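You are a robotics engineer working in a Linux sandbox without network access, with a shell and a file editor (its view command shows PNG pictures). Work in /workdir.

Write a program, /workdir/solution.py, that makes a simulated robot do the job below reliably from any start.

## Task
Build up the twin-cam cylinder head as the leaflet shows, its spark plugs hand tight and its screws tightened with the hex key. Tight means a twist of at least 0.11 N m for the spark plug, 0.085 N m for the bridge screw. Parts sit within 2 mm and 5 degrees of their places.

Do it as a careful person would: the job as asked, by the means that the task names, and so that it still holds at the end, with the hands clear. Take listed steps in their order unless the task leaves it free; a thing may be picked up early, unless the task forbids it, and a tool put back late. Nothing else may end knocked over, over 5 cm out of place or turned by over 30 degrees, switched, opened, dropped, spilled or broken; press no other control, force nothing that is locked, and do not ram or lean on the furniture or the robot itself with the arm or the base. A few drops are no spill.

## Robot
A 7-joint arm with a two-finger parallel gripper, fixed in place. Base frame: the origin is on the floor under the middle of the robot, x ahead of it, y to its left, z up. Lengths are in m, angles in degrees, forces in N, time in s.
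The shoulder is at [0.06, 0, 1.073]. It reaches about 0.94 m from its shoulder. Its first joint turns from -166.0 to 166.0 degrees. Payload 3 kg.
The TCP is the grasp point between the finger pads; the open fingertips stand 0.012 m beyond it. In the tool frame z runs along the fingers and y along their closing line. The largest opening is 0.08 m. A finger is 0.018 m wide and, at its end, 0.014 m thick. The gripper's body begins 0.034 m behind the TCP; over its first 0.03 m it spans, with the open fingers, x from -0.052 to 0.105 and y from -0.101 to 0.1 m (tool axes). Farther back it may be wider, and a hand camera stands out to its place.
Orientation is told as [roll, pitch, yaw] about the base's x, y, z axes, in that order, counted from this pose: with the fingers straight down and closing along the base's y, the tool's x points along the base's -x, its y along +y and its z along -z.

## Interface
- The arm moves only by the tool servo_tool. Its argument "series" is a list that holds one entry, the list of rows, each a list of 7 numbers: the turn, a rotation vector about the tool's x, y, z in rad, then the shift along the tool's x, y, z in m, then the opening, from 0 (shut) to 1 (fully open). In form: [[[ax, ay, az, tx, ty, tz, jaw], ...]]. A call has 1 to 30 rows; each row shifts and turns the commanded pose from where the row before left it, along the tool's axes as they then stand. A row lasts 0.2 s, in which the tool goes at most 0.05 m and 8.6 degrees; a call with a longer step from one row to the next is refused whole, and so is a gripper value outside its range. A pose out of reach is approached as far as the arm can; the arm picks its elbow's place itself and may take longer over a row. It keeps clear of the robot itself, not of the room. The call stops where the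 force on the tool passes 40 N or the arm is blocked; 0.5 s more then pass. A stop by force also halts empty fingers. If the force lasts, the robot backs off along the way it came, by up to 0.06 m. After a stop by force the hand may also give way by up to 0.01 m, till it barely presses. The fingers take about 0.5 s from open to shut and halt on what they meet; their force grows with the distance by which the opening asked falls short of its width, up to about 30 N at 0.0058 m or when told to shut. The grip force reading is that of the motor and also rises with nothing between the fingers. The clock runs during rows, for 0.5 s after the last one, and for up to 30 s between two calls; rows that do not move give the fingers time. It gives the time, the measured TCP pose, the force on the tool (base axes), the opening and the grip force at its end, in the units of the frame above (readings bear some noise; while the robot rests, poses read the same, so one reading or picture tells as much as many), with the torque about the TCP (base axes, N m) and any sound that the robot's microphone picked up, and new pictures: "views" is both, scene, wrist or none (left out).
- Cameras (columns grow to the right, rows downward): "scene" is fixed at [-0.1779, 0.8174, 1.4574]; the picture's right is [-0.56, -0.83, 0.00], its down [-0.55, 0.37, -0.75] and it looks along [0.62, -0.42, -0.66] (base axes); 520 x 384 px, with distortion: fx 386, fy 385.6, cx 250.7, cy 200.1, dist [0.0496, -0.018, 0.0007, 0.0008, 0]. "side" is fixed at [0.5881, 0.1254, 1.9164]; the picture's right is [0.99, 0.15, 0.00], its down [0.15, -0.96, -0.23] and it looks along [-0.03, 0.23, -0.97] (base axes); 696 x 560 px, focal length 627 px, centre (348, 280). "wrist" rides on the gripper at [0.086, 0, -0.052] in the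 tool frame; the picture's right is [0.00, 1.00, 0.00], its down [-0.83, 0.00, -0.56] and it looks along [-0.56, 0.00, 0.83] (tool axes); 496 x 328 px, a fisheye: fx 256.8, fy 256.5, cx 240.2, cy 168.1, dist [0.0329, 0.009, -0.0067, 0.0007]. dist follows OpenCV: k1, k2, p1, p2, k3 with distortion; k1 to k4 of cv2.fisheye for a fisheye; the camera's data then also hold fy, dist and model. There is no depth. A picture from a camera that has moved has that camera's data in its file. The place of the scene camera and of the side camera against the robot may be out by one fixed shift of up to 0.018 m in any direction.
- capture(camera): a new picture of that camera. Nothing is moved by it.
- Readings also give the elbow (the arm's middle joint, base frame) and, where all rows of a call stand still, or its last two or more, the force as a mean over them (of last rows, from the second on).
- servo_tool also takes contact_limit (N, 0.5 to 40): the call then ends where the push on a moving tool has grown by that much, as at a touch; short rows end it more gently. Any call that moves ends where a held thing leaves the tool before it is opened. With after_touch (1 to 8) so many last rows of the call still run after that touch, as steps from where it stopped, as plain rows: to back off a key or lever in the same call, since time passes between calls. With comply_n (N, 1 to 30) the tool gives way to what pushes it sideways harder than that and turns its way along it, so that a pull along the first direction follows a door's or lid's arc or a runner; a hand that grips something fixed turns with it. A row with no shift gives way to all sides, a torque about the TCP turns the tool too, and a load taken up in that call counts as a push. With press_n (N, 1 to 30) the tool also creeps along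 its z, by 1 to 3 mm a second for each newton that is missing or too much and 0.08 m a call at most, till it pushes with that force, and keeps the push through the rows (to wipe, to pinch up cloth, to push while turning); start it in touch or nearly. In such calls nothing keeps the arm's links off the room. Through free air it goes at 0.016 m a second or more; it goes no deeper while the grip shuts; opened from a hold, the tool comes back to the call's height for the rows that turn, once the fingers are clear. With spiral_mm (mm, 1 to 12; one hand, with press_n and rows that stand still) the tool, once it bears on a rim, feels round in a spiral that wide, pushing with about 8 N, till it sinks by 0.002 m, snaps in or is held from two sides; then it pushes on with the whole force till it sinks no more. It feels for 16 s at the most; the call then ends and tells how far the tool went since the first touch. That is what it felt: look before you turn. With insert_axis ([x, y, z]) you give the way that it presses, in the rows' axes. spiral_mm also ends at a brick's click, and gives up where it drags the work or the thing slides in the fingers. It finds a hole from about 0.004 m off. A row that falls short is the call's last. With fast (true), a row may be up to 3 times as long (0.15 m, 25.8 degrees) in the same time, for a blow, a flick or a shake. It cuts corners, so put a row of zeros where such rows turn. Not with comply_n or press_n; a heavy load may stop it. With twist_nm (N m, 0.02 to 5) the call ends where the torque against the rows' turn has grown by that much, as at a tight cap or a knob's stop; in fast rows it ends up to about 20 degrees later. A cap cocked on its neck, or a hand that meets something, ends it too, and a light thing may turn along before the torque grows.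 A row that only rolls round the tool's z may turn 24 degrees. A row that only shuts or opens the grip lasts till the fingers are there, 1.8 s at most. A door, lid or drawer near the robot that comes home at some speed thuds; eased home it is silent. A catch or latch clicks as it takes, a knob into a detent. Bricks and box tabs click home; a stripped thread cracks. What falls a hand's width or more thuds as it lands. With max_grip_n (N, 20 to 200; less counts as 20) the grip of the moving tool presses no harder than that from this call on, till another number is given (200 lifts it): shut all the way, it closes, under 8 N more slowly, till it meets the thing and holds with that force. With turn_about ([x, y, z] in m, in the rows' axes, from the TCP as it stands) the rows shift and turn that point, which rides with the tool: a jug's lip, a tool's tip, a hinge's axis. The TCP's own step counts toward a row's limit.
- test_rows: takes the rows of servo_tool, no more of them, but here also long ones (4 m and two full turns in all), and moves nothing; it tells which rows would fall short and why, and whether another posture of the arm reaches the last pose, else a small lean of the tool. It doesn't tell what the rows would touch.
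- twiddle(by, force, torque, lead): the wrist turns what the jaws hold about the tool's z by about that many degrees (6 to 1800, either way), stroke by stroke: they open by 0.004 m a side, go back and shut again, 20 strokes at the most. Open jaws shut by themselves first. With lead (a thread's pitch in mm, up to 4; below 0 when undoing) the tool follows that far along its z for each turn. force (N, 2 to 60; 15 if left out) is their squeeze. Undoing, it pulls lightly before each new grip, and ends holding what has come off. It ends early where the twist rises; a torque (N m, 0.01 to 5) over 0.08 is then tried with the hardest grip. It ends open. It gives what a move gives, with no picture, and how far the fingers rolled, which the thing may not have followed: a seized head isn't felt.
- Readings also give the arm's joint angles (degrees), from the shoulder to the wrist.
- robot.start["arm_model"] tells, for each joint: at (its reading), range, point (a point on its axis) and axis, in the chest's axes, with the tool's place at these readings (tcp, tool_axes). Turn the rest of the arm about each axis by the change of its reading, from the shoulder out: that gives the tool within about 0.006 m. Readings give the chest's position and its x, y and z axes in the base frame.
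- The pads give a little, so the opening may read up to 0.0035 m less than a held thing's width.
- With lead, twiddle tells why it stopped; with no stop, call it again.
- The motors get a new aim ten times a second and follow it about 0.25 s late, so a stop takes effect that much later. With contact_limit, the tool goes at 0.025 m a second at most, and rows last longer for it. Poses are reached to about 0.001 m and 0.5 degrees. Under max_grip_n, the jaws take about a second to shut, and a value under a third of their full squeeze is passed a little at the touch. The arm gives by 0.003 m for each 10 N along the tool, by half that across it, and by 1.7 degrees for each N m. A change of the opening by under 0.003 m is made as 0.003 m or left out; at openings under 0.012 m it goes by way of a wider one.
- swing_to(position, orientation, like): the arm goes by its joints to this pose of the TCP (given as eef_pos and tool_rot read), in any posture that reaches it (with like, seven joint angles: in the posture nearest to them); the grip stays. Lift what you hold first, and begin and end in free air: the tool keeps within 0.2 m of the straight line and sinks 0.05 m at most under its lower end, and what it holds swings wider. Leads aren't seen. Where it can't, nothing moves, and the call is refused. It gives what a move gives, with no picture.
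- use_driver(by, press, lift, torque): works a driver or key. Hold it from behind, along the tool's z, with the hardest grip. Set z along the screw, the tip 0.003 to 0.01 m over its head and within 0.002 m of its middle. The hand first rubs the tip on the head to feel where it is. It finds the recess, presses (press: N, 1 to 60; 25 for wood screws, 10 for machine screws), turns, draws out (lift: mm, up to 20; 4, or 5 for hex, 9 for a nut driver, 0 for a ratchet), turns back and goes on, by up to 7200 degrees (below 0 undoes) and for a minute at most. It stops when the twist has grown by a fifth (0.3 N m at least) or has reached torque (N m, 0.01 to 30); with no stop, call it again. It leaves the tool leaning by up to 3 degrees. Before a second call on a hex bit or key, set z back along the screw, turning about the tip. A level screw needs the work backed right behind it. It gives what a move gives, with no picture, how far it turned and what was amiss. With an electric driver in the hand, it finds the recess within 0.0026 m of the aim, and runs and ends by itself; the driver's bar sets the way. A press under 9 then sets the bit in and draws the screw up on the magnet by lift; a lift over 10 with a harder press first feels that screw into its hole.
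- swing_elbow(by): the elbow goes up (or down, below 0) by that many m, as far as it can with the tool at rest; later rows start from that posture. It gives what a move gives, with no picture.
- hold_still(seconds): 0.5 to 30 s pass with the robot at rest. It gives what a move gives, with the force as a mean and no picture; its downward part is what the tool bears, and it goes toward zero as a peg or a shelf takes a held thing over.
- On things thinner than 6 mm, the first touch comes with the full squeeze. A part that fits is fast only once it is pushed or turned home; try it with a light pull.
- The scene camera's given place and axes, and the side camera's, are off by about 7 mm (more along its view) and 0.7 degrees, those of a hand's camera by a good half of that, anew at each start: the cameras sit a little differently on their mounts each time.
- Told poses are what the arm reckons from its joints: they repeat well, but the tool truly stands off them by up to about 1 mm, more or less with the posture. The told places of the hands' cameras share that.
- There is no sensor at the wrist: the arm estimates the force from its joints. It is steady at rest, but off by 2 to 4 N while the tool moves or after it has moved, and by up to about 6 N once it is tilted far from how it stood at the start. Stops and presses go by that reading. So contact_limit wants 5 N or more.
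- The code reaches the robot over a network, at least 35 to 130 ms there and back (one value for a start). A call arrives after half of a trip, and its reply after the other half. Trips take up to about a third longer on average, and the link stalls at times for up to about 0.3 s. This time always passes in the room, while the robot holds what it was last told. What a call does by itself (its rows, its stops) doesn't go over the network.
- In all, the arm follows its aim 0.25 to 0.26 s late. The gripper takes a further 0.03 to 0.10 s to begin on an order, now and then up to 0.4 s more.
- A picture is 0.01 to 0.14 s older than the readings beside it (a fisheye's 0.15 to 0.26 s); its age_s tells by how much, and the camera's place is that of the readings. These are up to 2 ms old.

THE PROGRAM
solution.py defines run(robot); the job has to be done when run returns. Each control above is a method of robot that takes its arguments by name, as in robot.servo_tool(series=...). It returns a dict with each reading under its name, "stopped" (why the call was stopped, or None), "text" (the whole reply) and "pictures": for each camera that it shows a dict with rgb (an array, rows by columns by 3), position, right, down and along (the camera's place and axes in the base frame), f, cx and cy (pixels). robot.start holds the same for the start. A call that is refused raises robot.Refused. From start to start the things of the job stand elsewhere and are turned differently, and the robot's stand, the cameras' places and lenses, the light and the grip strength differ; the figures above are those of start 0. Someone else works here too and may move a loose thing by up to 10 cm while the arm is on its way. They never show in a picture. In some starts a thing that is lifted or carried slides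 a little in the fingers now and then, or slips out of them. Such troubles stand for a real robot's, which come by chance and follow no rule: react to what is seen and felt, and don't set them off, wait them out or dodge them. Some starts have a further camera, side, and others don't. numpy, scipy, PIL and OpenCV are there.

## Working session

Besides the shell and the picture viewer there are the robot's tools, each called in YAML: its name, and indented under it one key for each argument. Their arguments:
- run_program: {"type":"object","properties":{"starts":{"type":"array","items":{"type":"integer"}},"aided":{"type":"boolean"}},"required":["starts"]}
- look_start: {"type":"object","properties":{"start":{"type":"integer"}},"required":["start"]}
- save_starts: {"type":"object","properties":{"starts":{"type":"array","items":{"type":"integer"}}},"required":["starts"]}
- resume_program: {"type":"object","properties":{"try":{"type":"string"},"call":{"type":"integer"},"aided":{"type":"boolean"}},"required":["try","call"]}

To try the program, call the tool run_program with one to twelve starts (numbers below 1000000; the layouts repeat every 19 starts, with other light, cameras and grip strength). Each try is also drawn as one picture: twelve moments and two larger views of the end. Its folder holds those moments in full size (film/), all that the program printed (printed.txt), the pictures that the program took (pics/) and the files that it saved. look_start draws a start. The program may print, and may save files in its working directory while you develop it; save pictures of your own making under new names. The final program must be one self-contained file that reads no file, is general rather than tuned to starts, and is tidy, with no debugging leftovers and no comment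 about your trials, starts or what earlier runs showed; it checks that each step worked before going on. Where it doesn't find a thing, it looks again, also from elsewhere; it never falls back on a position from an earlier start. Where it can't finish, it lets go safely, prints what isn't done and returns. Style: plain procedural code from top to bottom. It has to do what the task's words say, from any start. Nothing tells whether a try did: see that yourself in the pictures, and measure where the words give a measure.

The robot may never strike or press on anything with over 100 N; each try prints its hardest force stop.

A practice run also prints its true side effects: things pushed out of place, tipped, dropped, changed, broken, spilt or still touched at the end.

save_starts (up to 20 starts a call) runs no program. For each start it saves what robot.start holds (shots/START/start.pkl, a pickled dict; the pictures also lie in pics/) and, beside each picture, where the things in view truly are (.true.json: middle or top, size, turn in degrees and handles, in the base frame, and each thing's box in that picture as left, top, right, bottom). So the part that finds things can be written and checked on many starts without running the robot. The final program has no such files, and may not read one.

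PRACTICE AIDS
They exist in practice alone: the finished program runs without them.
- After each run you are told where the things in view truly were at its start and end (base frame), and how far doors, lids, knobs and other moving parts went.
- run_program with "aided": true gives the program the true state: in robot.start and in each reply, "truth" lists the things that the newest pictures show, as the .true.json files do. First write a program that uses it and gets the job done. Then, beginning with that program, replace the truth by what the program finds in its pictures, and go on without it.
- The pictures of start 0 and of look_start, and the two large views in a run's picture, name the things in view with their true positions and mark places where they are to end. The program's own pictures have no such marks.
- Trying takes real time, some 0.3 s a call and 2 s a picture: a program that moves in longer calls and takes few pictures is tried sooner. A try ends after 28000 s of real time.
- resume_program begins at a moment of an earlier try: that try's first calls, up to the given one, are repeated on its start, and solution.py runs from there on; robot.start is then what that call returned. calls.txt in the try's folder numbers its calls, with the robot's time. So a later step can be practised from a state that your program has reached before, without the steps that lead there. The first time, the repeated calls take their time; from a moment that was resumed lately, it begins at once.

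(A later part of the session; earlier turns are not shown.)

```bash
cd /workdir; cat src/75_drag*
```

```text
# ---------------------------------------------------------------- things that cannot be lifted where they lie

def plan_drag(thing, to_go):
    """The first of up to three straight drags with the fingers that bring a thing to where it can be lifted."""
    kind, maps, points = thing['kind'], surroundings(thing), surface_of(thing['kind'])
    spacing = (0.015, 0.0055) if kind in RODS else (0.02, 0.02)         # what rolls is dragged nearly along its axis
    moves = [(a, b) for a in (-1, 0, 1) for b in (-1, 0, 1) if a or b and kind not in RODS]
    axes = turn(Z, heading(thing['pose'][:3, 2 if kind in RODS else 0]))[:3, :2] * spacing
    firm = relief(0.001, thing, kinds=set(SHAPES) - set(ROUND))         # small parts may be pushed aside, at a cost
    least = min(headroom(firm, thing['pose'][None], points)[0], 0) - 0.001
    lifting = np.where([grip['use'] <= CARRY for grip in GRIPS[kind]], to_go, np.inf)
    own, tools = grip_costs(kind, thing['pose'], ANY_USE, maps)
    costs, reached = {(0, 0): own}, {(0, 0): dict(cost=0)}
    for _ in range(3):
        lifts = []
        for cell, before in list(reached.items()):
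            for a, b in moves:
                along = costs[cell]
                for n in range(1, 9):
                    last, end = (cell[0] + (n - 1) * a, cell[1] + (n - 1) * b), (cell[0] + n * a, cell[1] + n * b)
                    if end not in costs:
                        pose = shift(axes @ end) @ thing['pose']
                        free, clear = (headroom(terrain, pose[None], points)[0] > least for terrain in (firm, maps[1]))
                        free &= inward(middle_of(kind, pose)) > -0.005
                        costs[end] = grip_costs(kind, pose, ANY_USE, maps, free)[0] + (0 if clear else 12)
                    along = np.maximum(along, costs[end])
                    if np.isinf(along.min()):
                        break
                    plan = dict(thing=thing, grip=GRIPS[kind][along.argmin()], tool=tools[along.argmin()],
                                step=shift(axes @ end))
                    plan = {**plan, **before, 'cost': before['cost'] + 6 + along.min() + 0.3 * n}
                    if plan['cost'] < reached.setdefault(end, plan)['cost']:
                        reached[end] = plan
                    barely = np.isinf(costs[last] + lifting).all()
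                    lifts.append(dict(plan, cost=plan['cost'] + (costs[end] + lifting).min() + 4 * barely))
        best = min(lifts, key=lambda plan: plan['cost'], default=dict(cost=np.inf))
        if np.isfinite(best['cost']):
            break
    return best


def drag(plan):
    thing, grip = plan['thing'], plan['grip']
    if not approach(thing, plan['tool'], grip['opening']):
        return
    start = arm['pose']
    if grip['use'] == PRESS:
        push_down(8, still(3) + rows_along([plan['step'] @ start], 0.006))
    else:
        set_jaws(0)
        send(rows_along([shift(0, 0, 0.002) @ plan['step'] @ start], 0.005), contact_limit=20)
        set_jaws(grip['opening'])
    thing['pose'] = shift(*(arm['pose'] - start)[:2, 3], 0) @ thing['pose']
    arm['failed'].append(start)
    rise(0.04, way_out(start))
    find_again(thing)


def carried_over(value, toll):
    """For each spot, the best of these values less the tolls on the way to it."""
    for n in range(160):
        neighbours = cv2.getStructuringElement((cv2.MORPH_CROSS, cv2.MORPH_RECT)[n % 2], (3, 3))
        value = np.maximum(value, cv2.dilate(value, neighbours) - toll)
    return value


def prospects(thing, to_go):
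    """As a function of places: how easily a thing can be slid from there to a spot where the hand can take it."""
    kind, maps, places, gap = thing['kind'], surroundings(thing), apply(room['head'], SPOTS), gaps(thing, 0.001)
    rest = max(STOCK[kind][1][kind in CAMS:], key=lambda rest: rest[2, :3] @ thing['pose'][2, :3])
    flat = turn(Z, heading((thing['pose'] @ inverse(rest))[:3, 0])) @ rest
    toll = 0.005 * (3 + 3 * (gap < 0.03) + 8 * (gap < 0.013) + 22 * (gap < 0.006) + 30 * (gap == 0)
                    + 600 * np.clip(radius(places) - 0.87, 0, 1) + 30 * (inward(places) < 0))
    away = np.linalg.norm((places - middle_of(kind, thing['pose']))[..., :2], axis=2)
    ease, value = carried_over(-9.0 * (away > 0.005), toll), np.full(gap.shape, -8.0)
    cells = 6 * np.argwhere(((inward(places) > 0.02) & (away > 0.04))[::6, ::6])
    for cell in sorted(map(tuple, cells), key=lambda cell: -ease[cell]):
        if ease[cell] < (value + ease).max():
            break
        pose = shift(places[cell]) @ flat
        if headroom(maps[8], pose[None], surface_of(kind))[0] > -0.003:
            value[cell] = max(-8, -0.05 * (grip_costs(kind, pose, (FIT, CARRY), maps)[0] + to_go).min())
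    value = np.float32(carried_over(value, toll) + 9)
    return lambda places: sample(value, (apply(inverse(room['head']), places) - SPOTS[0, 0])[..., :2] / 0.005)


def shaft_is_clear(tips, turns, among):
    """Whether the key's shaft is clear of these things, for rows of places of its tip, each with a turn of the key."""
    ring = np.array([(*point, 0.1) for point in [(0, 0), *circle(0.0036, 6)]])
    origins = tips[:, :, None] + (ring @ turns.transpose(0, 2, 1))[:, None]
    clear = np.ones(tips.shape[:2], bool)
    for thing in among:
        if np.linalg.norm(thing['pose'][:3, 3] - tips[0, 0]) < 0.14 + size_of(thing['kind']) / 2:
            ways = -turns[:, None, None, :, 2] @ thing['pose'][:3, :3]
            clear &= cast(SHAPES[thing['kind']], apply(inverse(thing['pose']), origins), ways)[0].min(2) > 0.1
    return clear


def walls_round(thing):
    """As a function of places: how far they are from what would stop a sliding thing, and the way that leads off it."""
    level, to_map = relief(0, thing)
    free = level < apply(thing['pose'], corners_of(thing['kind']))[:, 2].min() - room['bench'] + 0.004
    gap = np.subtract(*(cv2.distanceTransform(np.uint8(side), cv2.DIST_L2, 5) for side in (free, ~free)))
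    field = np.float32(np.dstack([gap / 1000, unit(np.dstack(np.gradient(gap))) @ to_map[:2, :2]]))
    return lambda at: np.split(sample(field, 1000 * (at @ to_map[:2, :2].T + to_map[:2, 3])[..., ::-1]), [1], -1)


def pushed_ends(thing, tips):
    """Where the two ends of a thing are, step by step, as the key's tip goes along each of these level paths."""
    middle, size, yaw = cv2.minAreaRect(np.float32(apply(thing['pose'], corners_of(thing['kind']))[:, :2]))
    thick, walls = 0.35 * min(size), walls_round(thing)
    along = turn(Z, yaw + 90 * (size[1] > size[0]))[:2, 0] * (max(size) / 2 - thick)
    ends, trail, step = np.tile([middle - along, middle + along], (len(tips), 1, 1)), [], tips[:, 1] - tips[:, 0]
    nearest, jammed = np.minimum(walls(ends)[0], thick), False
    for tip in tips.transpose(1, 0, 2):
        axis = ends[:, 1] - ends[:, 0]
        at = np.clip(((tip - ends[:, 0]) * axis).sum(1) / (axis ** 2).sum(1), 0, 1)[:, None]
        away = ends[:, 0] + at * axis - tip
        depth = np.maximum(0, thick + 0.0026 - np.linalg.norm(away, axis=1, keepdims=True))
        rub = step - unit(away) * (step * unit(away)).sum(1, keepdims=True)
        push = unit(away) * depth + unit(rub) * np.minimum(np.linalg.norm(rub, axis=1, keepdims=True), 0.4 * depth)
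        jammed = jammed | (depth > 0.0035)
        ends = ends + (push * ~jammed)[:, None] * (np.stack([1 - at, at], 1) / ((1 - at) ** 2 + at ** 2)[:, None])
        gap, off_wall = walls(ends)
        ends = ends + off_wall * np.maximum(0, nearest - gap)
        ends = ends.mean(1, keepdims=True) + unit(ends[:, 1:] - ends[:, :1]) * np.linalg.norm(along) * [[-1], [1]]
        trail.append(ends)
    return np.stack(trail, 1)


def plan_stroke(thing, value, held):
    """The best way to push a thing a little toward a better place with the tip of the key, which is held so."""
    kind, maps, best = thing['kind'], surroundings(loose('key')[0]), dict(gain=0.003)
    middle, floor = middle_of(kind, thing['pose']), apply(thing['pose'], corners_of(kind))[:, 2].min()
    others = [other for other in things if other is not thing and other['kind'] != 'key']
    ways, reach = circle(1, 24) @ room['head'][:2, :2].T, size_of(kind) / 2
    offsets, lengths = np.linspace(-reach, reach, 17), np.arange(-reach - 0.01, 0.03, 0.002)
    asides = (ways[:, ::-1] * [-1, 1])[:, None, None] * offsets[:, None, None]
    paths = (middle[:2] + ways[:, None, None] * lengths[:, None] + asides).reshape(-1, len(lengths), 2)
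    ends = np.pad(pushed_ends(thing, paths), [(0, 0)] * 3 + [(0, 1)])
    values = (0.5 * value(ends.mean(2)) + 0.5 * value(ends).mean(2)).reshape(len(ways), len(offsets), -1)
    gains = values - values[..., :1]
    # The tip may pass a little to either side: a sure gain counts more than a likely one.
    sure, likely = minimum_filter1d(gains, 3, axis=1), uniform_filter1d(gains, 3, axis=1)
    gains = np.maximum(sure, 0.2 * likely).reshape(len(paths), -1)
    paths = np.pad(paths, [(0, 0), (0, 0), (0, 1)], constant_values=floor + 0.0015)
    turns = np.array([(turn(Z, azimuth(middle) + yaw) @ turn(Y, lean))[:3, :3]
                      for lean in (0, 10, 20, 30, 42) for yaw in range(0, 360, 45 if lean else 360)])
    spins = np.array([turn(Z, spin) @ shift(-TIP) @ inverse(held) for spin in range(0, 360, 30)])
    for i in np.argsort(-gains.max(1)):
        if gains[i].max() < 1.2 * best['gain']:
            break
        tips = paths[i] + 0.0026 * np.hypot(turns[:, 0, 2], turns[:, 1, 2])[:, None, None] * Z
        free, off_it, strokes = shaft_is_clear(tips, turns, others), shaft_is_clear(tips, turns, [thing]), []
        for n in range(len(turns)):
            first = off_it[n].argmin() - 2
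            room_for = np.append(free[n, first:], False).argmin()
            if first >= 0 and room_for > 3 and gains[i, first:first + room_for].max() > 1.2 * best['gain']:
                last = first + gains[i, first:first + room_for].argmax()
                strokes += [(last, [frame(turns[n], tips[n, j]) @ spin for j in (first, last)]) for spin in spins]
        if strokes:
            tools = np.array([stroke[1] for stroke in strokes]).reshape(-1, 4, 4)
            costs = tool_costs(tools, np.full(len(tools), 0.0165), maps)
            costs[headroom(maps[4], tools, apply(held, SHAPES['key'][0]['corners'])) < 0.003] = np.inf
            nets = gains[i, [stroke[0] for stroke in strokes]] / (1 + costs.reshape(-1, 2).max(1) / 20)
            if nets.max() > best['gain']:
                last, tools = strokes[nets.argmax()]
                best = dict(gain=nets.max(), thing=thing, tools=tools, step=shift((ends[i, last] - ends[i, 0]).mean(0)))
    return best


def best_stroke(kind, to_go, held):
    plans = [plan_stroke(thing, prospects(thing, to_go), held) for thing in loose(kind)]
    return max(plans, key=lambda plan: plan['gain'])


def rake(kind, to_go):
    """Push a thing out with the key's tip, stroke by stroke, till the fingers can take it."""
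    for grip in GRIPS['key'][:8:2]:
        if 'thing' in best_stroke(kind, to_go, inverse(grip['pose'])):
            break
    else:
        for thing in loose(kind):
            find_again(thing)
        raise Trouble('the %s lies where neither the hand nor the key gets at it' % kind)
    gauge_key(fetch('key', room['head'] @ shift(0, 0, 0.26), (FIT, CARRY), [other is grip for other in GRIPS['key']]))
    for _ in range(15):
        plan = best_stroke(kind, to_go, arm['held'])
        if 'thing' not in plan:
            break
        (start, end), thing, back = plan['tools'], plan['thing'], shift(0.03 * (plan['tools'][0] @ arm['held'])[:3, 2])
        arm['aim'] = start
        travel(back @ start)
        make_room(start)
        if lower(start) < 0.003:
            send(rows_along([end], 0.002), contact_limit=8)
            thing['pose'] = plan['step'] @ thing['pose']
        arm['failed'].append(start)
        move(back @ arm['pose'])
        find_again(thing)
        if best_pick(loose(kind), to_go)['cost'] < 18:
            break
    put_aside()


def dislodge(candidates, to_go):
    plan = min((plan_drag(thing, to_go) for thing in candidates), key=lambda plan: plan['cost'])
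    if np.isfinite(plan['cost']):
        drag(plan)
    elif candidates[0]['kind'] == 'key':
        raise Lost('the key lies where the hand cannot get at it')
    else:
        rake(candidates[0]['kind'], to_go)
```

```bash
cd /workdir; cat src/20_arm* src/65_move*
```

```text
# ---------------------------------------------------------------- the arm

def call(name, **arguments):
    """Use one of the robot's controls and keep its readings."""
    try:
        reply = getattr(arm['robot'], name)(**arguments)
    except arm['robot'].Refused as refusal:
        raise Trouble(refusal)
    take_readings(reply)
    return reply


def take_readings(reply):
    if 'eef_pos' in reply:
        rotation = Rotation.from_euler('xyz', reply['tool_rot'], degrees=True).as_matrix()
        arm.update(pose=frame(rotation, reply['eef_pos']) @ DOWN, opening=reply['opening'],
                   force=np.array(reply['wrist_force']), joints=np.array(reply['joint angles']))


def chain(joints):
    """Tool poses, joint axes and joint points for rows of joint angles."""
    model = arm['model']
    rotation, offset = np.tile(np.eye(3), (len(joints), 1, 1)), np.tile(arm['chest'], (len(joints), 1))
    axes, points = [], []
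    for j in range(7):
        axes.append(rotation @ unit(model['axis'][j]))
        points.append(rotation @ np.array(model['point'][j]) + offset)
        step = Rotation.from_rotvec(axes[j] * np.radians(joints[:, j:j + 1] - model['at'][j])).as_matrix()
        rotation = step @ rotation
        offset = np.einsum('nij,nj->ni', step, offset - points[j]) + points[j]
    poses = np.tile(np.eye(4), (len(joints), 1, 1))
    poses[:, :3, :3] = rotation @ Rotation.from_matrix(np.array(model['tool_axes']).T).as_matrix()
    poses[:, :3, 3] = rotation @ np.array(model['tcp']) + offset
    return poses, np.stack(axes, 1), np.stack(points, 1)


def spin_of(pose):
    """The tool's turn about its own axis, counted from the radial direction, within the last joint's range."""
    upright = swing(pose[:3, 2], -Z) @ pose
    return wrap(heading(-upright[:3, 0]) - azimuth(pose[:3, 3]) - 45) + 45


def solve_joints(poses, seeds=None):
    """Joint angles, elbow up, for each tool pose, and whether the pose is reached well inside the joints' ranges."""
    poses = np.array(poses)
    low, high = np.array(arm['model']['range']).T + [[7], [-7]]
    high[3], low[3] = 168, 29
    easy = np.array([[azimuth(p[:3, 3]), 30, 0, 105, 0, 50, -spin_of(p)] for p in poses])
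    joints = np.clip(easy if seeds is None else seeds, low, high)
    for n in range(45):
        now, axes, points = chain(joints)
        miss = np.concatenate([poses[:, :3, 3] - now[:, :3, 3], 0.2 * Rotation.from_matrix(
            poses[:, :3, :3] @ now[:, :3, :3].transpose(0, 2, 1)).as_rotvec()], 1)
        slope = np.concatenate([np.cross(axes, now[:, None, :3, 3] - points), 0.2 * axes], 2).transpose(0, 2, 1)
        pull = np.radians(easy - joints) * np.array([0.1, 0, 0.3, 0, 0.05, 0, 0]) * (n < 25 and seeds is None)
        free = np.ones_like(joints)
        for _ in range(2):
            used = slope * free[:, None]
            rest = miss - np.einsum('nij,nj->ni', used, pull)
            gain = np.linalg.solve(used @ used.transpose(0, 2, 1) + 2e-4 * np.eye(6), rest[..., None])
            step = np.degrees((used.transpose(0, 2, 1) @ gain)[..., 0] + pull * free)
            free = free * ~(((joints <= low) & (step < 0)) | ((joints >= high) & (step > 0)))
        step *= np.minimum(1, 15 / (np.abs(step).max(1, keepdims=True) + 1e-9))
        joints = np.clip(joints + step, low, high)
    return joints, np.linalg.norm(miss, axis=1) < 0.0004


def rows_along(poses, step=0.04, start=None):
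    """Rows that take the tool through these poses in straight lines."""
    rows, here = [], arm['pose'] if start is None else start
    for goal in poses:
        spin = Rotation.from_matrix(here[:3, :3].T @ goal[:3, :3]).as_rotvec()
        way = goal[:3, 3] - here[:3, 3]
        n = int(max(1, np.ceil(np.linalg.norm(way) / step), np.ceil(np.degrees(np.linalg.norm(spin)) / 8)))
        for i in range(n):
            axes = here[:3, :3] @ Rotation.from_rotvec(spin * i / n).as_matrix()
            rows.append([*map(float, spin / n), *map(float, axes.T @ way / n), arm['jaw']])
        here = goal
    return rows


def still(n=1):
    return [[0.0] * 6 + [arm['jaw']] for _ in range(n)]


def send(rows, **options):
    for i in range(0, len(rows), 30):
        reply = call('servo_tool', series=[rows[i:i + 30]], **options)
        if reply['stopped']:
            break
    return reply


def move(*poses, step=0.04):
    """Go through free air in straight lines."""
    for way in (poses, poses[-1:]):
        reply = send(rows_along(way, step))
        off, askew = apart(arm['pose'], poses[-1])
        if reply['stopped'] or off > 0.03:
            break
        if off < 0.004 and askew < 2:
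            return
    raise Trouble('the arm did not get there: %s' % reply['stopped'])


def settle(goal, tolerance=0.0004):
    """Come to a pose exactly. The arm ignores very short steps, so it comes in anew from a little above."""
    for _ in range(4):
        off, askew = apart(arm['pose'], goal)
        if off < tolerance and askew < 0.3:
            return
        above = shift(0, 0, 0.004) @ goal
        wide = [above @ turn((1, 1, 1), 1.5)] if askew >= 0.3 else []
        if send(rows_along(wide + [above, goal]) + still())['stopped']:
            raise Trouble('the arm met something')


def set_jaws(opening, **options):
    arm['jaw'] = float(np.clip(opening / 0.08, 0, 1))
    return send(still(3), **options)


def lower(goal, limit=6):
    """Go slowly to a pose, and stop at a touch. Tells how far above that pose the tool ends."""
    for _ in range(2):
        way = arm['pose'][:3, 3] - goal[:3, 3]
        near = shift(way * min(1, 0.008 / np.linalg.norm(way))) @ goal
        rows = rows_along([near], 0.004) if np.linalg.norm(way) > 0.009 else []
        send(rows + rows_along([goal], 0.0015, near if rows else None), contact_limit=limit)
        short = arm['pose'][2, 3] - goal[2, 3]
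        if short < 0.002:
            break
    return short


def push_down(force, rows=None, **options):
    """Press straight down with a force, through some rows or at rest."""
    return send(rows or still(8), press_n=force, insert_axis=(-arm['pose'][2, :3]).tolist(), **options)


def rise(height, way=Z):
    move(shift(height * way) @ arm['pose'], step=0.015)


# ---------------------------------------------------------------- getting about

def hand_points():
    """Points on the hand and on what it holds, in the tool's frame."""
    load = [apply(arm['held'], surface_of(arm['load']['kind']))] if arm['load'] else []
    return np.vstack([fingers(arm['opening']), PALM] + load)


def raised(poses, joints, levels):
    """Poses that the arm reaches with these joint angles, at higher levels; drawn in where those are out of reach."""
    steps = np.maximum(0, levels - poses[:, 2, 3])[:, None] * Z
    wrists = chain(joints)[2][:, 5] - SHOULDER + steps
    steps[:, :2] = -1.1 * unit(wrists[:, :2]) * np.maximum(0, np.linalg.norm(wrists, axis=1) - STRETCH)[:, None]
    return np.array([shift(step) @ pose for step, pose in zip(steps, poses)])


def route(goal, height):
    """Poses along the arm's own easy way to a goal, at least this high over the bench, and clear of all things."""
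    joints = np.linspace(solve_joints([arm['pose']], [arm['joints']])[0][0], solve_joints([goal])[0][0], 150)
    fine = chain(joints)[0]
    fine[0], fine[-1] = arm['pose'], goal
    level = np.maximum(fine[:, 2, 3], room['bench'] + height)
    if things:
        ground, to_map = relief(0.02)
        terrain = np.maximum(ground, 0.015), to_map
        clear = np.minimum(headroom(terrain, fine, hand_points()), arm_headroom(terrain, joints) - 0.025)
        level = maximum_filter1d(np.maximum(level, fine[:, 2, 3] + 0.02 - clear), 15)
    fine = raised(fine, joints, np.minimum(np.maximum.accumulate(level), np.maximum.accumulate(level[::-1])[::-1]))
    poses = [fine[0]]
    for pose in fine:
        off, askew = apart(poses[-1], pose)
        if off > 0.03 or askew > 6.3:
            poses.append(pose)
    return poses + [fine[-1]]


def travel(goal, height=0.0):
    """Go over everything on the bench, and down to a pose. If its posture hinders it, the arm swings round high up."""
    try:
        move(*route(goal, height), goal)
    except Trouble:
        check_grip()
        high = raised(np.array([arm['pose'], goal]), np.array([arm['joints'], *solve_joints([goal])[0]]),
                      room['bench'] + 0.34)
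        send(rows_along(high[:1]))
        angles = Rotation.from_matrix((high[1] @ DOWN)[:3, :3]).as_euler('xyz', degrees=True)
        call('swing_to', position=high[1][:3, 3].tolist(), orientation=angles.tolist(),
             like=solve_joints(high[1:])[0][0].tolist())
        move(high[1], goal)
    check_grip()


def make_room(goal):
    """Raise the elbow if the arm, the way it stands, would come too near something at a goal just below."""
    for needed in (0.02, 0.004):
        if arm_headroom(relief(0.008), solve_joints([goal], [arm['joints']])[0])[0] > needed:
            return
        call('swing_elbow', by=0.2)
    raise Trouble('there is no room for the arm')


def pictures_of(place, distance, n, facing=-Z):
    """Pictures of a place from n sides, as unlike as can be, facing about this way and past what the hand holds."""
    views = np.array([viewpoint(place, distance + extra, spin, lean) @ shift(0, 0.07 if arm['load'] else 0, 0)
                      for extra in (0, 0.07) for spin in (-90, 0, 90, 180) for lean in (-20, 0, 20, 35, 50)])
    sights, maps = (views @ room['mount'])[:, :3, 2], surroundings(None)
    costs = tool_costs(views, np.full(len(views), 0.08), maps) + np.repeat([0, 3], len(views) // 2)
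    spins = np.array([abs(spin_of(view) - spin_of(arm['pose'])) for view in views])
    costs += angle(sights, facing) / (20 if n > 1 else 5) + spins / 200
    costs[headroom(maps[13], views, hand_points()) < 0.015] = np.inf
    cams, spread = [], np.full(len(views), 45.0)
    for _ in range(n):
        best = np.argmin(costs - spread / 6)
        if np.isinf(costs[best]):
            raise Trouble('there is no room to look')
        travel(views[best], 0.1)
        cams.append(look())
        spread = np.minimum(spread, angle(sights, sights[best]))
    return cams


def take_stock(rows):
    search(survey(rows), dict(pose=room['head'] @ shift(0, -0.02, -DECK), half=(0.66, 0.32)))


def is_gone(cams, thing):
    """Whether pictures that ought to show a thing's outline do not."""
    outline, pose, seen, shown = outline_among(thing, thing['pose']), thing['pose'], 0, 0
    for cam in cams:
        marks = outline(apply(inverse(pose), cam['pose'][:3, 3]))
        if len(marks):
            seen += edge_strength(cam, marks, pose[None]).sum()
            shown += sample(cam['clear'], project(cam, apply(pose, marks[None, :, :3]))).sum()
    return shown > 30 and seen < 0.2 * shown


def look_round(place, doubted=None):
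    """Look afresh at the bench round a place: forget what has gone from there, and search for all that is missing."""
    below = np.array([*place[:2], room['bench']])
    cams = pictures_of(below, 0.24 + np.clip(place[2] - room['bench'] - 0.02, 0, 0.06), 3)
    gone = []
    for thing in things:
        near = thing['kind'] != 'leaflet' and np.linalg.norm((thing['pose'][:3, 3] - below)[:2]) < 0.18
        if not thing['fitted'] and thing is not arm['load'] and (thing is doubted or near and is_gone(cams, thing)):
            gone.append(thing)
    for thing in gone:
        forget(thing)
    tall = [thing for thing in gone if middle_of(thing['kind'], thing['pose'])[2] > room['bench'] + 0.05]
    search(cams, dict(pose=shift(below), half=(0.24, 0.24)), tall)
    for thing in gone:
        if thing['kind'] in missing():
            x, y, _ = apply(inverse(room['head']), middle_of(thing['kind'], thing['pose']))
            cams = survey([(np.clip(y + aside, -0.25, 0.15), 0.28, x + aside * np.array([-1, 1]))
                           for aside in (-0.09, 0.09)])
            search(cams, dict(pose=room['head'] @ shift(x, y, -DECK), half=(0.3, 0.3)))


def find_again(thing):
    """A thing may not be where it was thought to be: look for it near there."""
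    look_round(middle_of(thing['kind'], thing['pose']), thing)


def loose(kind):
    """The things of a kind that are not fitted. If none is known, the whole bench is searched."""
    for rows in (FIRST_ROWS, SECOND_ROWS, None):
        found = [thing for thing in of_kind(kind) if not thing['fitted']]
        if found:
            return found
        if rows is None:
            raise Lost('no %s is to be found' % kind)
        take_stock(rows)
```

```bash
cd /workdir; cat src/50_survey*
```

```text
# ---------------------------------------------------------------- finding things on the bench

def lying(height, pitch):
    return shift(0, 0, height) @ turn(Y, pitch)


# A bridge may fall on any of its four sides; it is turned over by way of standing on end.
SIDES = np.array([lying(0.009, roll) @ shift(0, 0, -0.009) for roll in range(0, 360, 90)])
ON_END = shift(0, 0, 0.072) @ turn(X, 90) @ shift(0, 0, -0.009)

# For each kind, in the order of the search: how many there are, and the ways in which it rests on the bench.
STOCK = {
    'leaflet': (1, [shift(0, 0, 0)]),
    'key': (1, [shift(0, 0, 0.112), shift(0, 0, 0.0082) @ turn(X, 87)]),
    'inlet cam': (1, [shift(0, 0, 0.036), lying(0.018, 4)]),
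    'exhaust cam': (1, [shift(0, 0, 0.036), lying(0.018, 4)]),
    'block': (1, [shift(0, 0, 0)]),
    'rack': (1, [shift(0, 0, 0)]),
    'bridge': (2, list(SIDES[:2])),
    'plug': (2, [lying(0.010, 90) @ shift(0, 0, -0.038)]),
    'large tappet': (4, [shift(0, 0, 0), lying(0.015, 90) @ shift(0, 0, -0.012)]),
    'small tappet': (4, [shift(0, 0, 0), lying(0.013, 90) @ shift(0, 0, -0.012), lying(0.024, 180)]),
    'screw': (4, [lying(0.0043, 84) @ shift(0, 0, -0.0155), lying(0.0306, 180)]),
    'stand': (1, [shift(0, 0, 0)]),
}
CAMS = 'inlet cam', 'exhaust cam'
TAPPETS = 'large tappet', 'small tappet'
RODS = 'plug', 'screw'
ROUND = TAPPETS + RODS


def hues(rgb):
    """Redness, blueness and brightness, on a log scale."""
    level = np.log(rgb + 2)
    return level[..., 0] - level[..., 1], level[..., 2] - level[..., 1], level.mean(-1)


def learn_wood(cams):
    spots = apply(room['head'], grid(0.5, 0.15, 0.005) - [0, 0.04, DECK])
    seen = [sample(cam['rgb'], project(cam, spots))[sample(cam['clear'], project(cam, spots)) > 0.99] for cam in cams]
    red, blue, _ = hues(np.vstack(seen))
    yellowish = (blue < -0.2) & (red > 0.05) & (red < 0.5)
    room['wood'] = np.percentile(red[yellowish], 40), np.median(blue[yellowish])


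def sort_colours(cam):
    """One layer for each colour, told against the bench's wood; all are zero where the picture does not count."""
    red, blue, light = hues(cv2.GaussianBlur(cam['rgb'], (0, 0), 0.6))
    red, blue = red - room['wood'][0], blue - room['wood'][1]
    wooden = np.hypot(red, blue) < 0.06
    light = light - (np.clip(np.median(light[wooden]), 4.3, 5.0) if wooden.sum() > 2000 else 4.7)
    grey, lit, dark = blue - red > 0.28, light > -1.3, light < -1.05
    label = np.select([red > 0.5, lit & (blue > 0.65), lit & (red < -0.38) & (blue < 0.28), dark & (blue - red < -0.2),
                       dark | (grey & (light < -0.55)), grey, blue > 0.15, red > 0.07],
                      [RED, BLUE, GREEN, SHADE, BLACK, STEEL, FLOOR, BROWN], WOOD)
    cam['colours'] = np.eye(len(COLOURS), dtype=np.float32)[label] * cam['clear'][..., None]


def blank_out(cams, thing, spared=(BROWN, GREEN)):
    """Take a thing that is known out of the pictures' colour layers. Bases, on which others may lie, are spared."""
    for cam in cams:
        cam['colours'][covered(cam, thing['kind'], thing['pose'], 1, spared)] = 0


def colour_map(cams, spots):
    """The share of each colour at a grid of points, from the pictures that look most squarely down on them."""
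    votes = np.zeros(spots.shape[:2] + (len(COLOURS),), np.float32)
    for cam in cams:
        square = np.clip(-unit(spots - cam['pose'][:3, 3])[..., 2], 0, 1)
        rows, columns = np.flatnonzero((square > 0.55).any(1)), np.flatnonzero((square > 0.55).any(0))
        if len(rows):
            part = np.s_[rows[0]:rows[-1] + 1, columns[0]:columns[-1] + 1]
            votes[part] += sample(cam['colours'], project(cam, spots[part])) * square[part][..., None] ** 12
    return votes / (votes.sum(2, keepdims=True) + 0.002)


def top_view(kind, rest, step):
    """A resting thing from above, as weights for its colours and for the rim around it, and its mean height."""
    corners = apply(rest, corners_of(kind))
    half = step * np.ceil((np.linalg.norm(corners[:, :2], axis=1).max() + 0.007) / step)
    above = grid(half, half, step) + Z
    far, colour = cast(SHAPES[kind], apply(inverse(rest), above), -rest[2, :3])
    inside = np.isfinite(far)
    if kind == 'leaflet':
        inside &= above[..., 1] < 0.03
    colour[(colour == WHITE) | (colour == MIRROR)] = STEEL
    gap = step * cv2.distanceTransform(np.uint8(~inside), cv2.DIST_L2, 3)
    layers = {c: inside & (colour == c) for c in np.unique(colour[inside])}
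    layers['rim'] = (gap > 0.0025) & (gap < 0.007) & ~np.isfinite(far)
    total = sum(layer.sum() ** 0.5 for layer in layers.values())
    return {c: np.float32(layer / layer.sum() ** 0.5 / total) for c, layer in layers.items()}, np.mean(1 - far[inside])


def likely_poses(cams, kind, zone):
    """Where the pictures look like a thing of this kind, as scores and poses, the best first."""
    found, step = [], 0.0015 if size_of(kind) < 0.1 else 0.003
    for rest in STOCK[kind][1]:
        layers, height = top_view(kind, rest, step)
        spots = apply(zone['pose'], grid(*zone['half'], step) + height * Z)
        shares = colour_map(cams, spots)
        unknown = 1 - shares.sum(2)
        shares[..., BLACK] += shares[..., SHADE] * (kind != 'screw')        # a strip of shaded wood has a screw's size
        maps = {c: shares[..., c] for c in layers if c != 'rim'}
        bases = 0 if BROWN in maps else shares[..., BROWN] + 0.5 * shares[..., FLOOR]
        maps['rim'] = shares[..., WOOD] + shares[..., GREEN] + bases
        size = len(layers['rim'])
        best, best_yaw = np.zeros(unknown.shape), np.zeros(unknown.shape)
        yaws = range(-20, 21, 2) if kind == 'leaflet' else range(0, 360, 10 if size_of(kind) < 0.1 else 4)
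        for yaw in [0] if kind in ROUND and abs(rest[2, 2]) > 0.9 else yaws:
            turned = cv2.getRotationMatrix2D((size // 2, size // 2), -yaw, 1)
            score = sum(cv2.filter2D(maps[c] + 0.5 * unknown, -1, cv2.warpAffine(layer, turned, (size, size)))
                        for c, layer in layers.items())
            best_yaw[score > best] = yaw
            best = np.maximum(best, score)
        for _ in range(STOCK[kind][0] + 3):
            row, column = np.unravel_index(best.argmax(), best.shape)
            spot = shift(spots[row, column] - height * Z) @ frame(zone['pose'][:3, :3])
            found.append((best[row, column], spot @ turn(Z, best_yaw[row, column]) @ rest))
            cv2.circle(best, (int(column), int(row)), 8, 0, -1)
    return sorted(found, key=lambda item: -item[0])


def best_views(cams, kind, pose, n=4):
    """The pictures that show a thing best, without what other things hide."""
    points = apply(pose, corners_of(kind)[::3])[None]
    views = [dict(cam, clear=cam['colours'].sum(2)) for cam in cams]
    merits = [sample(view['clear'], project(view, points)).mean()
              / np.linalg.norm(view['pose'][:3, 3] - pose[:3, 3]) ** 2 for view in views]
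    return [views[i] for i in np.argsort(merits)[::-1][:n] if merits[i] > 0.35 * max(merits)]


def upright(kind, pose):
    """A round thing's pose, turned about its own axis so that its y axis is level."""
    if kind not in ROUND:
        return pose
    down = -pose[2, :3] if abs(pose[2, 2]) < 0.9 else pose[0, :3]
    return pose @ turn(Z, heading(down))


def refit(views, thing, rise=0.0002, tilt=0.1, reaches=(6, 4, 2.5, 2)):
    """Set a thing's pose by its outline, and tell how well that fits. Its height and tilt may be out by so much."""
    kind, pose = thing['kind'], thing['pose']
    pose, share = fit_pose(views, outline_among(thing, pose), pose, (0.005, 0.005, rise, tilt, tilt, 5), reaches,
                           shift(middle_of(kind, pose)))
    thing['pose'] = upright(kind, pose)
    return share


def fit_roll(views, thing, rolls):
    """Turn a camshaft about its axis so that its lobes stand as the pictures show them."""
    tries = []
    for roll in rolls:
        pose = thing['pose'] @ turn(X, roll)
        outline = outline_among(thing, pose)

        def lobes(eye):
            marks = outline(eye)
            return marks[(abs(marks[:, 0]) < 0.07) & (np.hypot(marks[:, 1], marks[:, 2]) > 0.0115)]

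        tries.append(fit_pose(views, lobes, pose, (1e-4, 1e-4, 1e-4, 8, 0.01, 0.01), (3, 2), pose))
    thing['pose'] = max(tries, key=lambda item: item[1])[0]


def lies_flat(thing):
    """Whether there is bare bench under all of a thing."""
    return headroom(relief(0.001, thing), thing['pose'][None], surface_of(thing['kind'])) > apply(
        thing['pose'], surface_of(thing['kind']))[:, 2].min() - room['bench'] - 0.001


def gap_under(thing):
    """How far a thing's lowest points are over what lies beneath them; below zero if they are sunk into it."""
    points = apply(thing['pose'], corners_of(thing['kind']))
    above = points[points[:, 2] < points[:, 2].min() + 0.001] + 0.012 * Z
    falls = [cast(SHAPES[other['kind']], apply(inverse(other['pose']), above), -other['pose'][2, :3])[0].min()
             for other in things if other is not thing and other is not arm['load']]
    return min(above[:, 2].min() - room['bench'], *falls) - 0.012


def own_outline(view, thing):
    return outline_of(SHAPES[thing['kind']], apply(inverse(thing['pose']), view['pose'][:3, 3]), thing['pose'][2, :3])


def rough_fit(views, thing):
    """Shift a thing's pose, and tip that of a lying rod, to where its outline lies on the strongest edges."""
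    kind, pose = thing['kind'], thing['pose']
    middle, rod = shift(middle_of(kind, pose)), kind in RODS and abs(pose[2, 2]) < 0.5
    tipped = [middle @ turn(pose[:3, 1], tip) @ inverse(middle) @ pose for tip in ((0, -15, 15) if rod else (0,))]
    steps = np.mgrid[-7.5:8:1.5, -7.5:8:1.5, -3:np.clip(3 - 1000 * gap_under(thing), 7, 24):1.5].reshape(3, -1).T / 1000
    poses = np.repeat(tipped, len(steps), 0)
    poses[:, :3, 3] += np.tile(steps, (len(tipped), 1))
    outlines = [(view, own_outline(view, thing)) for view in views]
    scores = sum(edge_strength(view, marks[::1 + len(marks) // 80], poses).mean(1) for view, marks in outlines)
    thing['pose'] = poses[np.argmax(scores)]


def shown(views, thing):
    """One if the pictures show enough of a thing's outline, and less if it is mostly hidden."""
    outline, pose = outline_among(thing, thing['pose']), thing['pose']
    marks = [outline(apply(inverse(pose), view['pose'][:3, 3])) for view in views]
    seen = sum(sample(view['clear'], project(view, apply(pose, some[None, :, :3]))).sum()
               for view, some in zip(views, marks) if len(some))
    return min(1, seen / sum(len(own_outline(view, thing)) for view in views) / 0.5)


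def locate(views, thing):
    """A thing's exact pose from several pictures, and how well its outline fits."""
    kind, first = thing['kind'], thing['pose']
    if kind not in GRIPS:
        return refit(views, thing)
    if kind == 'bridge' and abs(first[2, 1]) < 0.5:
        first = max(first @ SIDES, key=lambda pose: refit(views, dict(thing, pose=pose), reaches=(9, 6, 4, 2)))
    tries = []
    for coarse in (False, True):
        thing['pose'] = first
        if coarse:
            rough_fit(views, thing)
        tries.append((refit(views, thing, 0.003, 6, (9, 6, 4, 2.5, 2)[coarse:]) * shown(views, thing), thing['pose']))
        if tries[-1][0] > 0.8:
            break
    share, thing['pose'] = max(tries, key=lambda item: item[0])
    if kind in CAMS:
        fit_roll(views, thing, range(0, 360, 20))
    if kind in CAMS or kind == 'key' and first[2, 2] > 0.9:
        return refit(views, thing, 0.001, 3)
    start, end = (middle_of(kind, pose) * [1, 1, 0] for pose in (first, thing['pose']))
    yaw = heading((thing['pose'] @ inverse(first))[:3, 0])
    flat = dict(thing, pose=shift(end) @ turn(Z, yaw) @ shift(-start) @ first)
    flat_share = refit(views, flat) * shown(views, flat)
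    on_end = kind == 'screw' and first[2, 2] < -0.9
    if flat_share > share - 0.15 or abs(gap_under(thing)) > 0.003 or on_end:
        share, thing['pose'] = flat_share, flat['pose']
    return 0.0 if on_end and not lies_flat(thing) else share


def of_kind(kind):
    return [thing for thing in things if thing['kind'] == kind]


def missing():
    return [kind for kind in STOCK if len(of_kind(kind)) < STOCK[kind][0]]


def add_thing(cams, thing):
    things.append(thing)
    blank_out(cams, thing)


def forget(thing):
    things[:] = [other for other in things if other is not thing]


def search(cams, zone, guesses=()):
    """Look through pictures for all that is missing. Guesses are things that may still be where they were."""
    for cam in cams:
        sort_colours(cam)
    for thing in things:
        if thing is not arm['load']:
            blank_out(cams, thing)
    for kind in missing():
        if kind == 'stand':
            for base in of_kind('block') + of_kind('rack'):
                blank_out(cams, base, ())
        poses = [pose for score, pose in likely_poses(cams, kind, zone) if score > (0.55 if kind in CAMS else 0.62)]
        poses += [thing['pose'] for thing in guesses if thing['kind'] == kind]
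        for needed in (0.7, 0.45):      # the plainest matches are taken first
            for pose in poses:
                apart_by = [np.linalg.norm(middle_of(kind, pose) - middle_of(kind, other['pose']))
                            for other in of_kind(kind)]
                if kind in missing() and min(apart_by, default=1) > 0.01:
                    thing, views = dict(kind=kind, pose=pose, fitted=False), best_views(cams, kind, pose)
                    if len(views) > (kind in GRIPS) and (locate(views, thing) > needed or kind == 'leaflet'):
                        add_thing(cams, thing)


def overhead(target, height):
    """An easy tool pose whose camera looks down on a point, as squarely as it can."""
    ways = np.array([(spin, lean) for spin in (0, 180) for lean in (-34, -20, 0, 20, 34, 50)])
    views = [viewpoint(target, height, *way) for way in ways]
    joints, reached = solve_joints(views)
    slant = np.array([angle((view @ room['mount'])[:3, 2], -Z) for view in views])
    costs = slant / 15 + 6 * strain(joints) + abs(ways[:, 0] - spin_of(arm['pose'])) / 300 + 100 * ~reached
    return views[costs.argmin()]


def survey(rows):
    """Pictures from above of the bench, along rows of (y, height, x's) in the head's frame."""
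    cams = []
    for y, height, xs in rows:
        for x in xs:
            spot = apply(room['head'], (x, y, -DECK))
            if radius(spot) < 0.98:
                spot -= unit((spot - SHOULDER) * [1, 1, 0]) * max(0, radius(spot) - 0.85)
                view = overhead(spot, height)
                spare = min(view[2, 3] - room['bench'] - 0.16,
                            headroom(relief(0.02), view[None], hand_points())[0] - 0.03)
                travel(shift(0, 0, max(0, -spare)) @ view, 0.17)
                cams.append(look())
    return cams


FIRST_ROWS = [(-0.17, 0.27, np.linspace(-0.51, 0.51, 7)), (-0.02, 0.35, (0.42, 0.25, -0.25, -0.42)),
              (0.12, 0.27, np.linspace(-0.51, 0.51, 7))]
SECOND_ROWS = [(y, 0.22, np.linspace(-0.56, 0.56, 8)) for y in (-0.24, -0.06, 0.17)]
```

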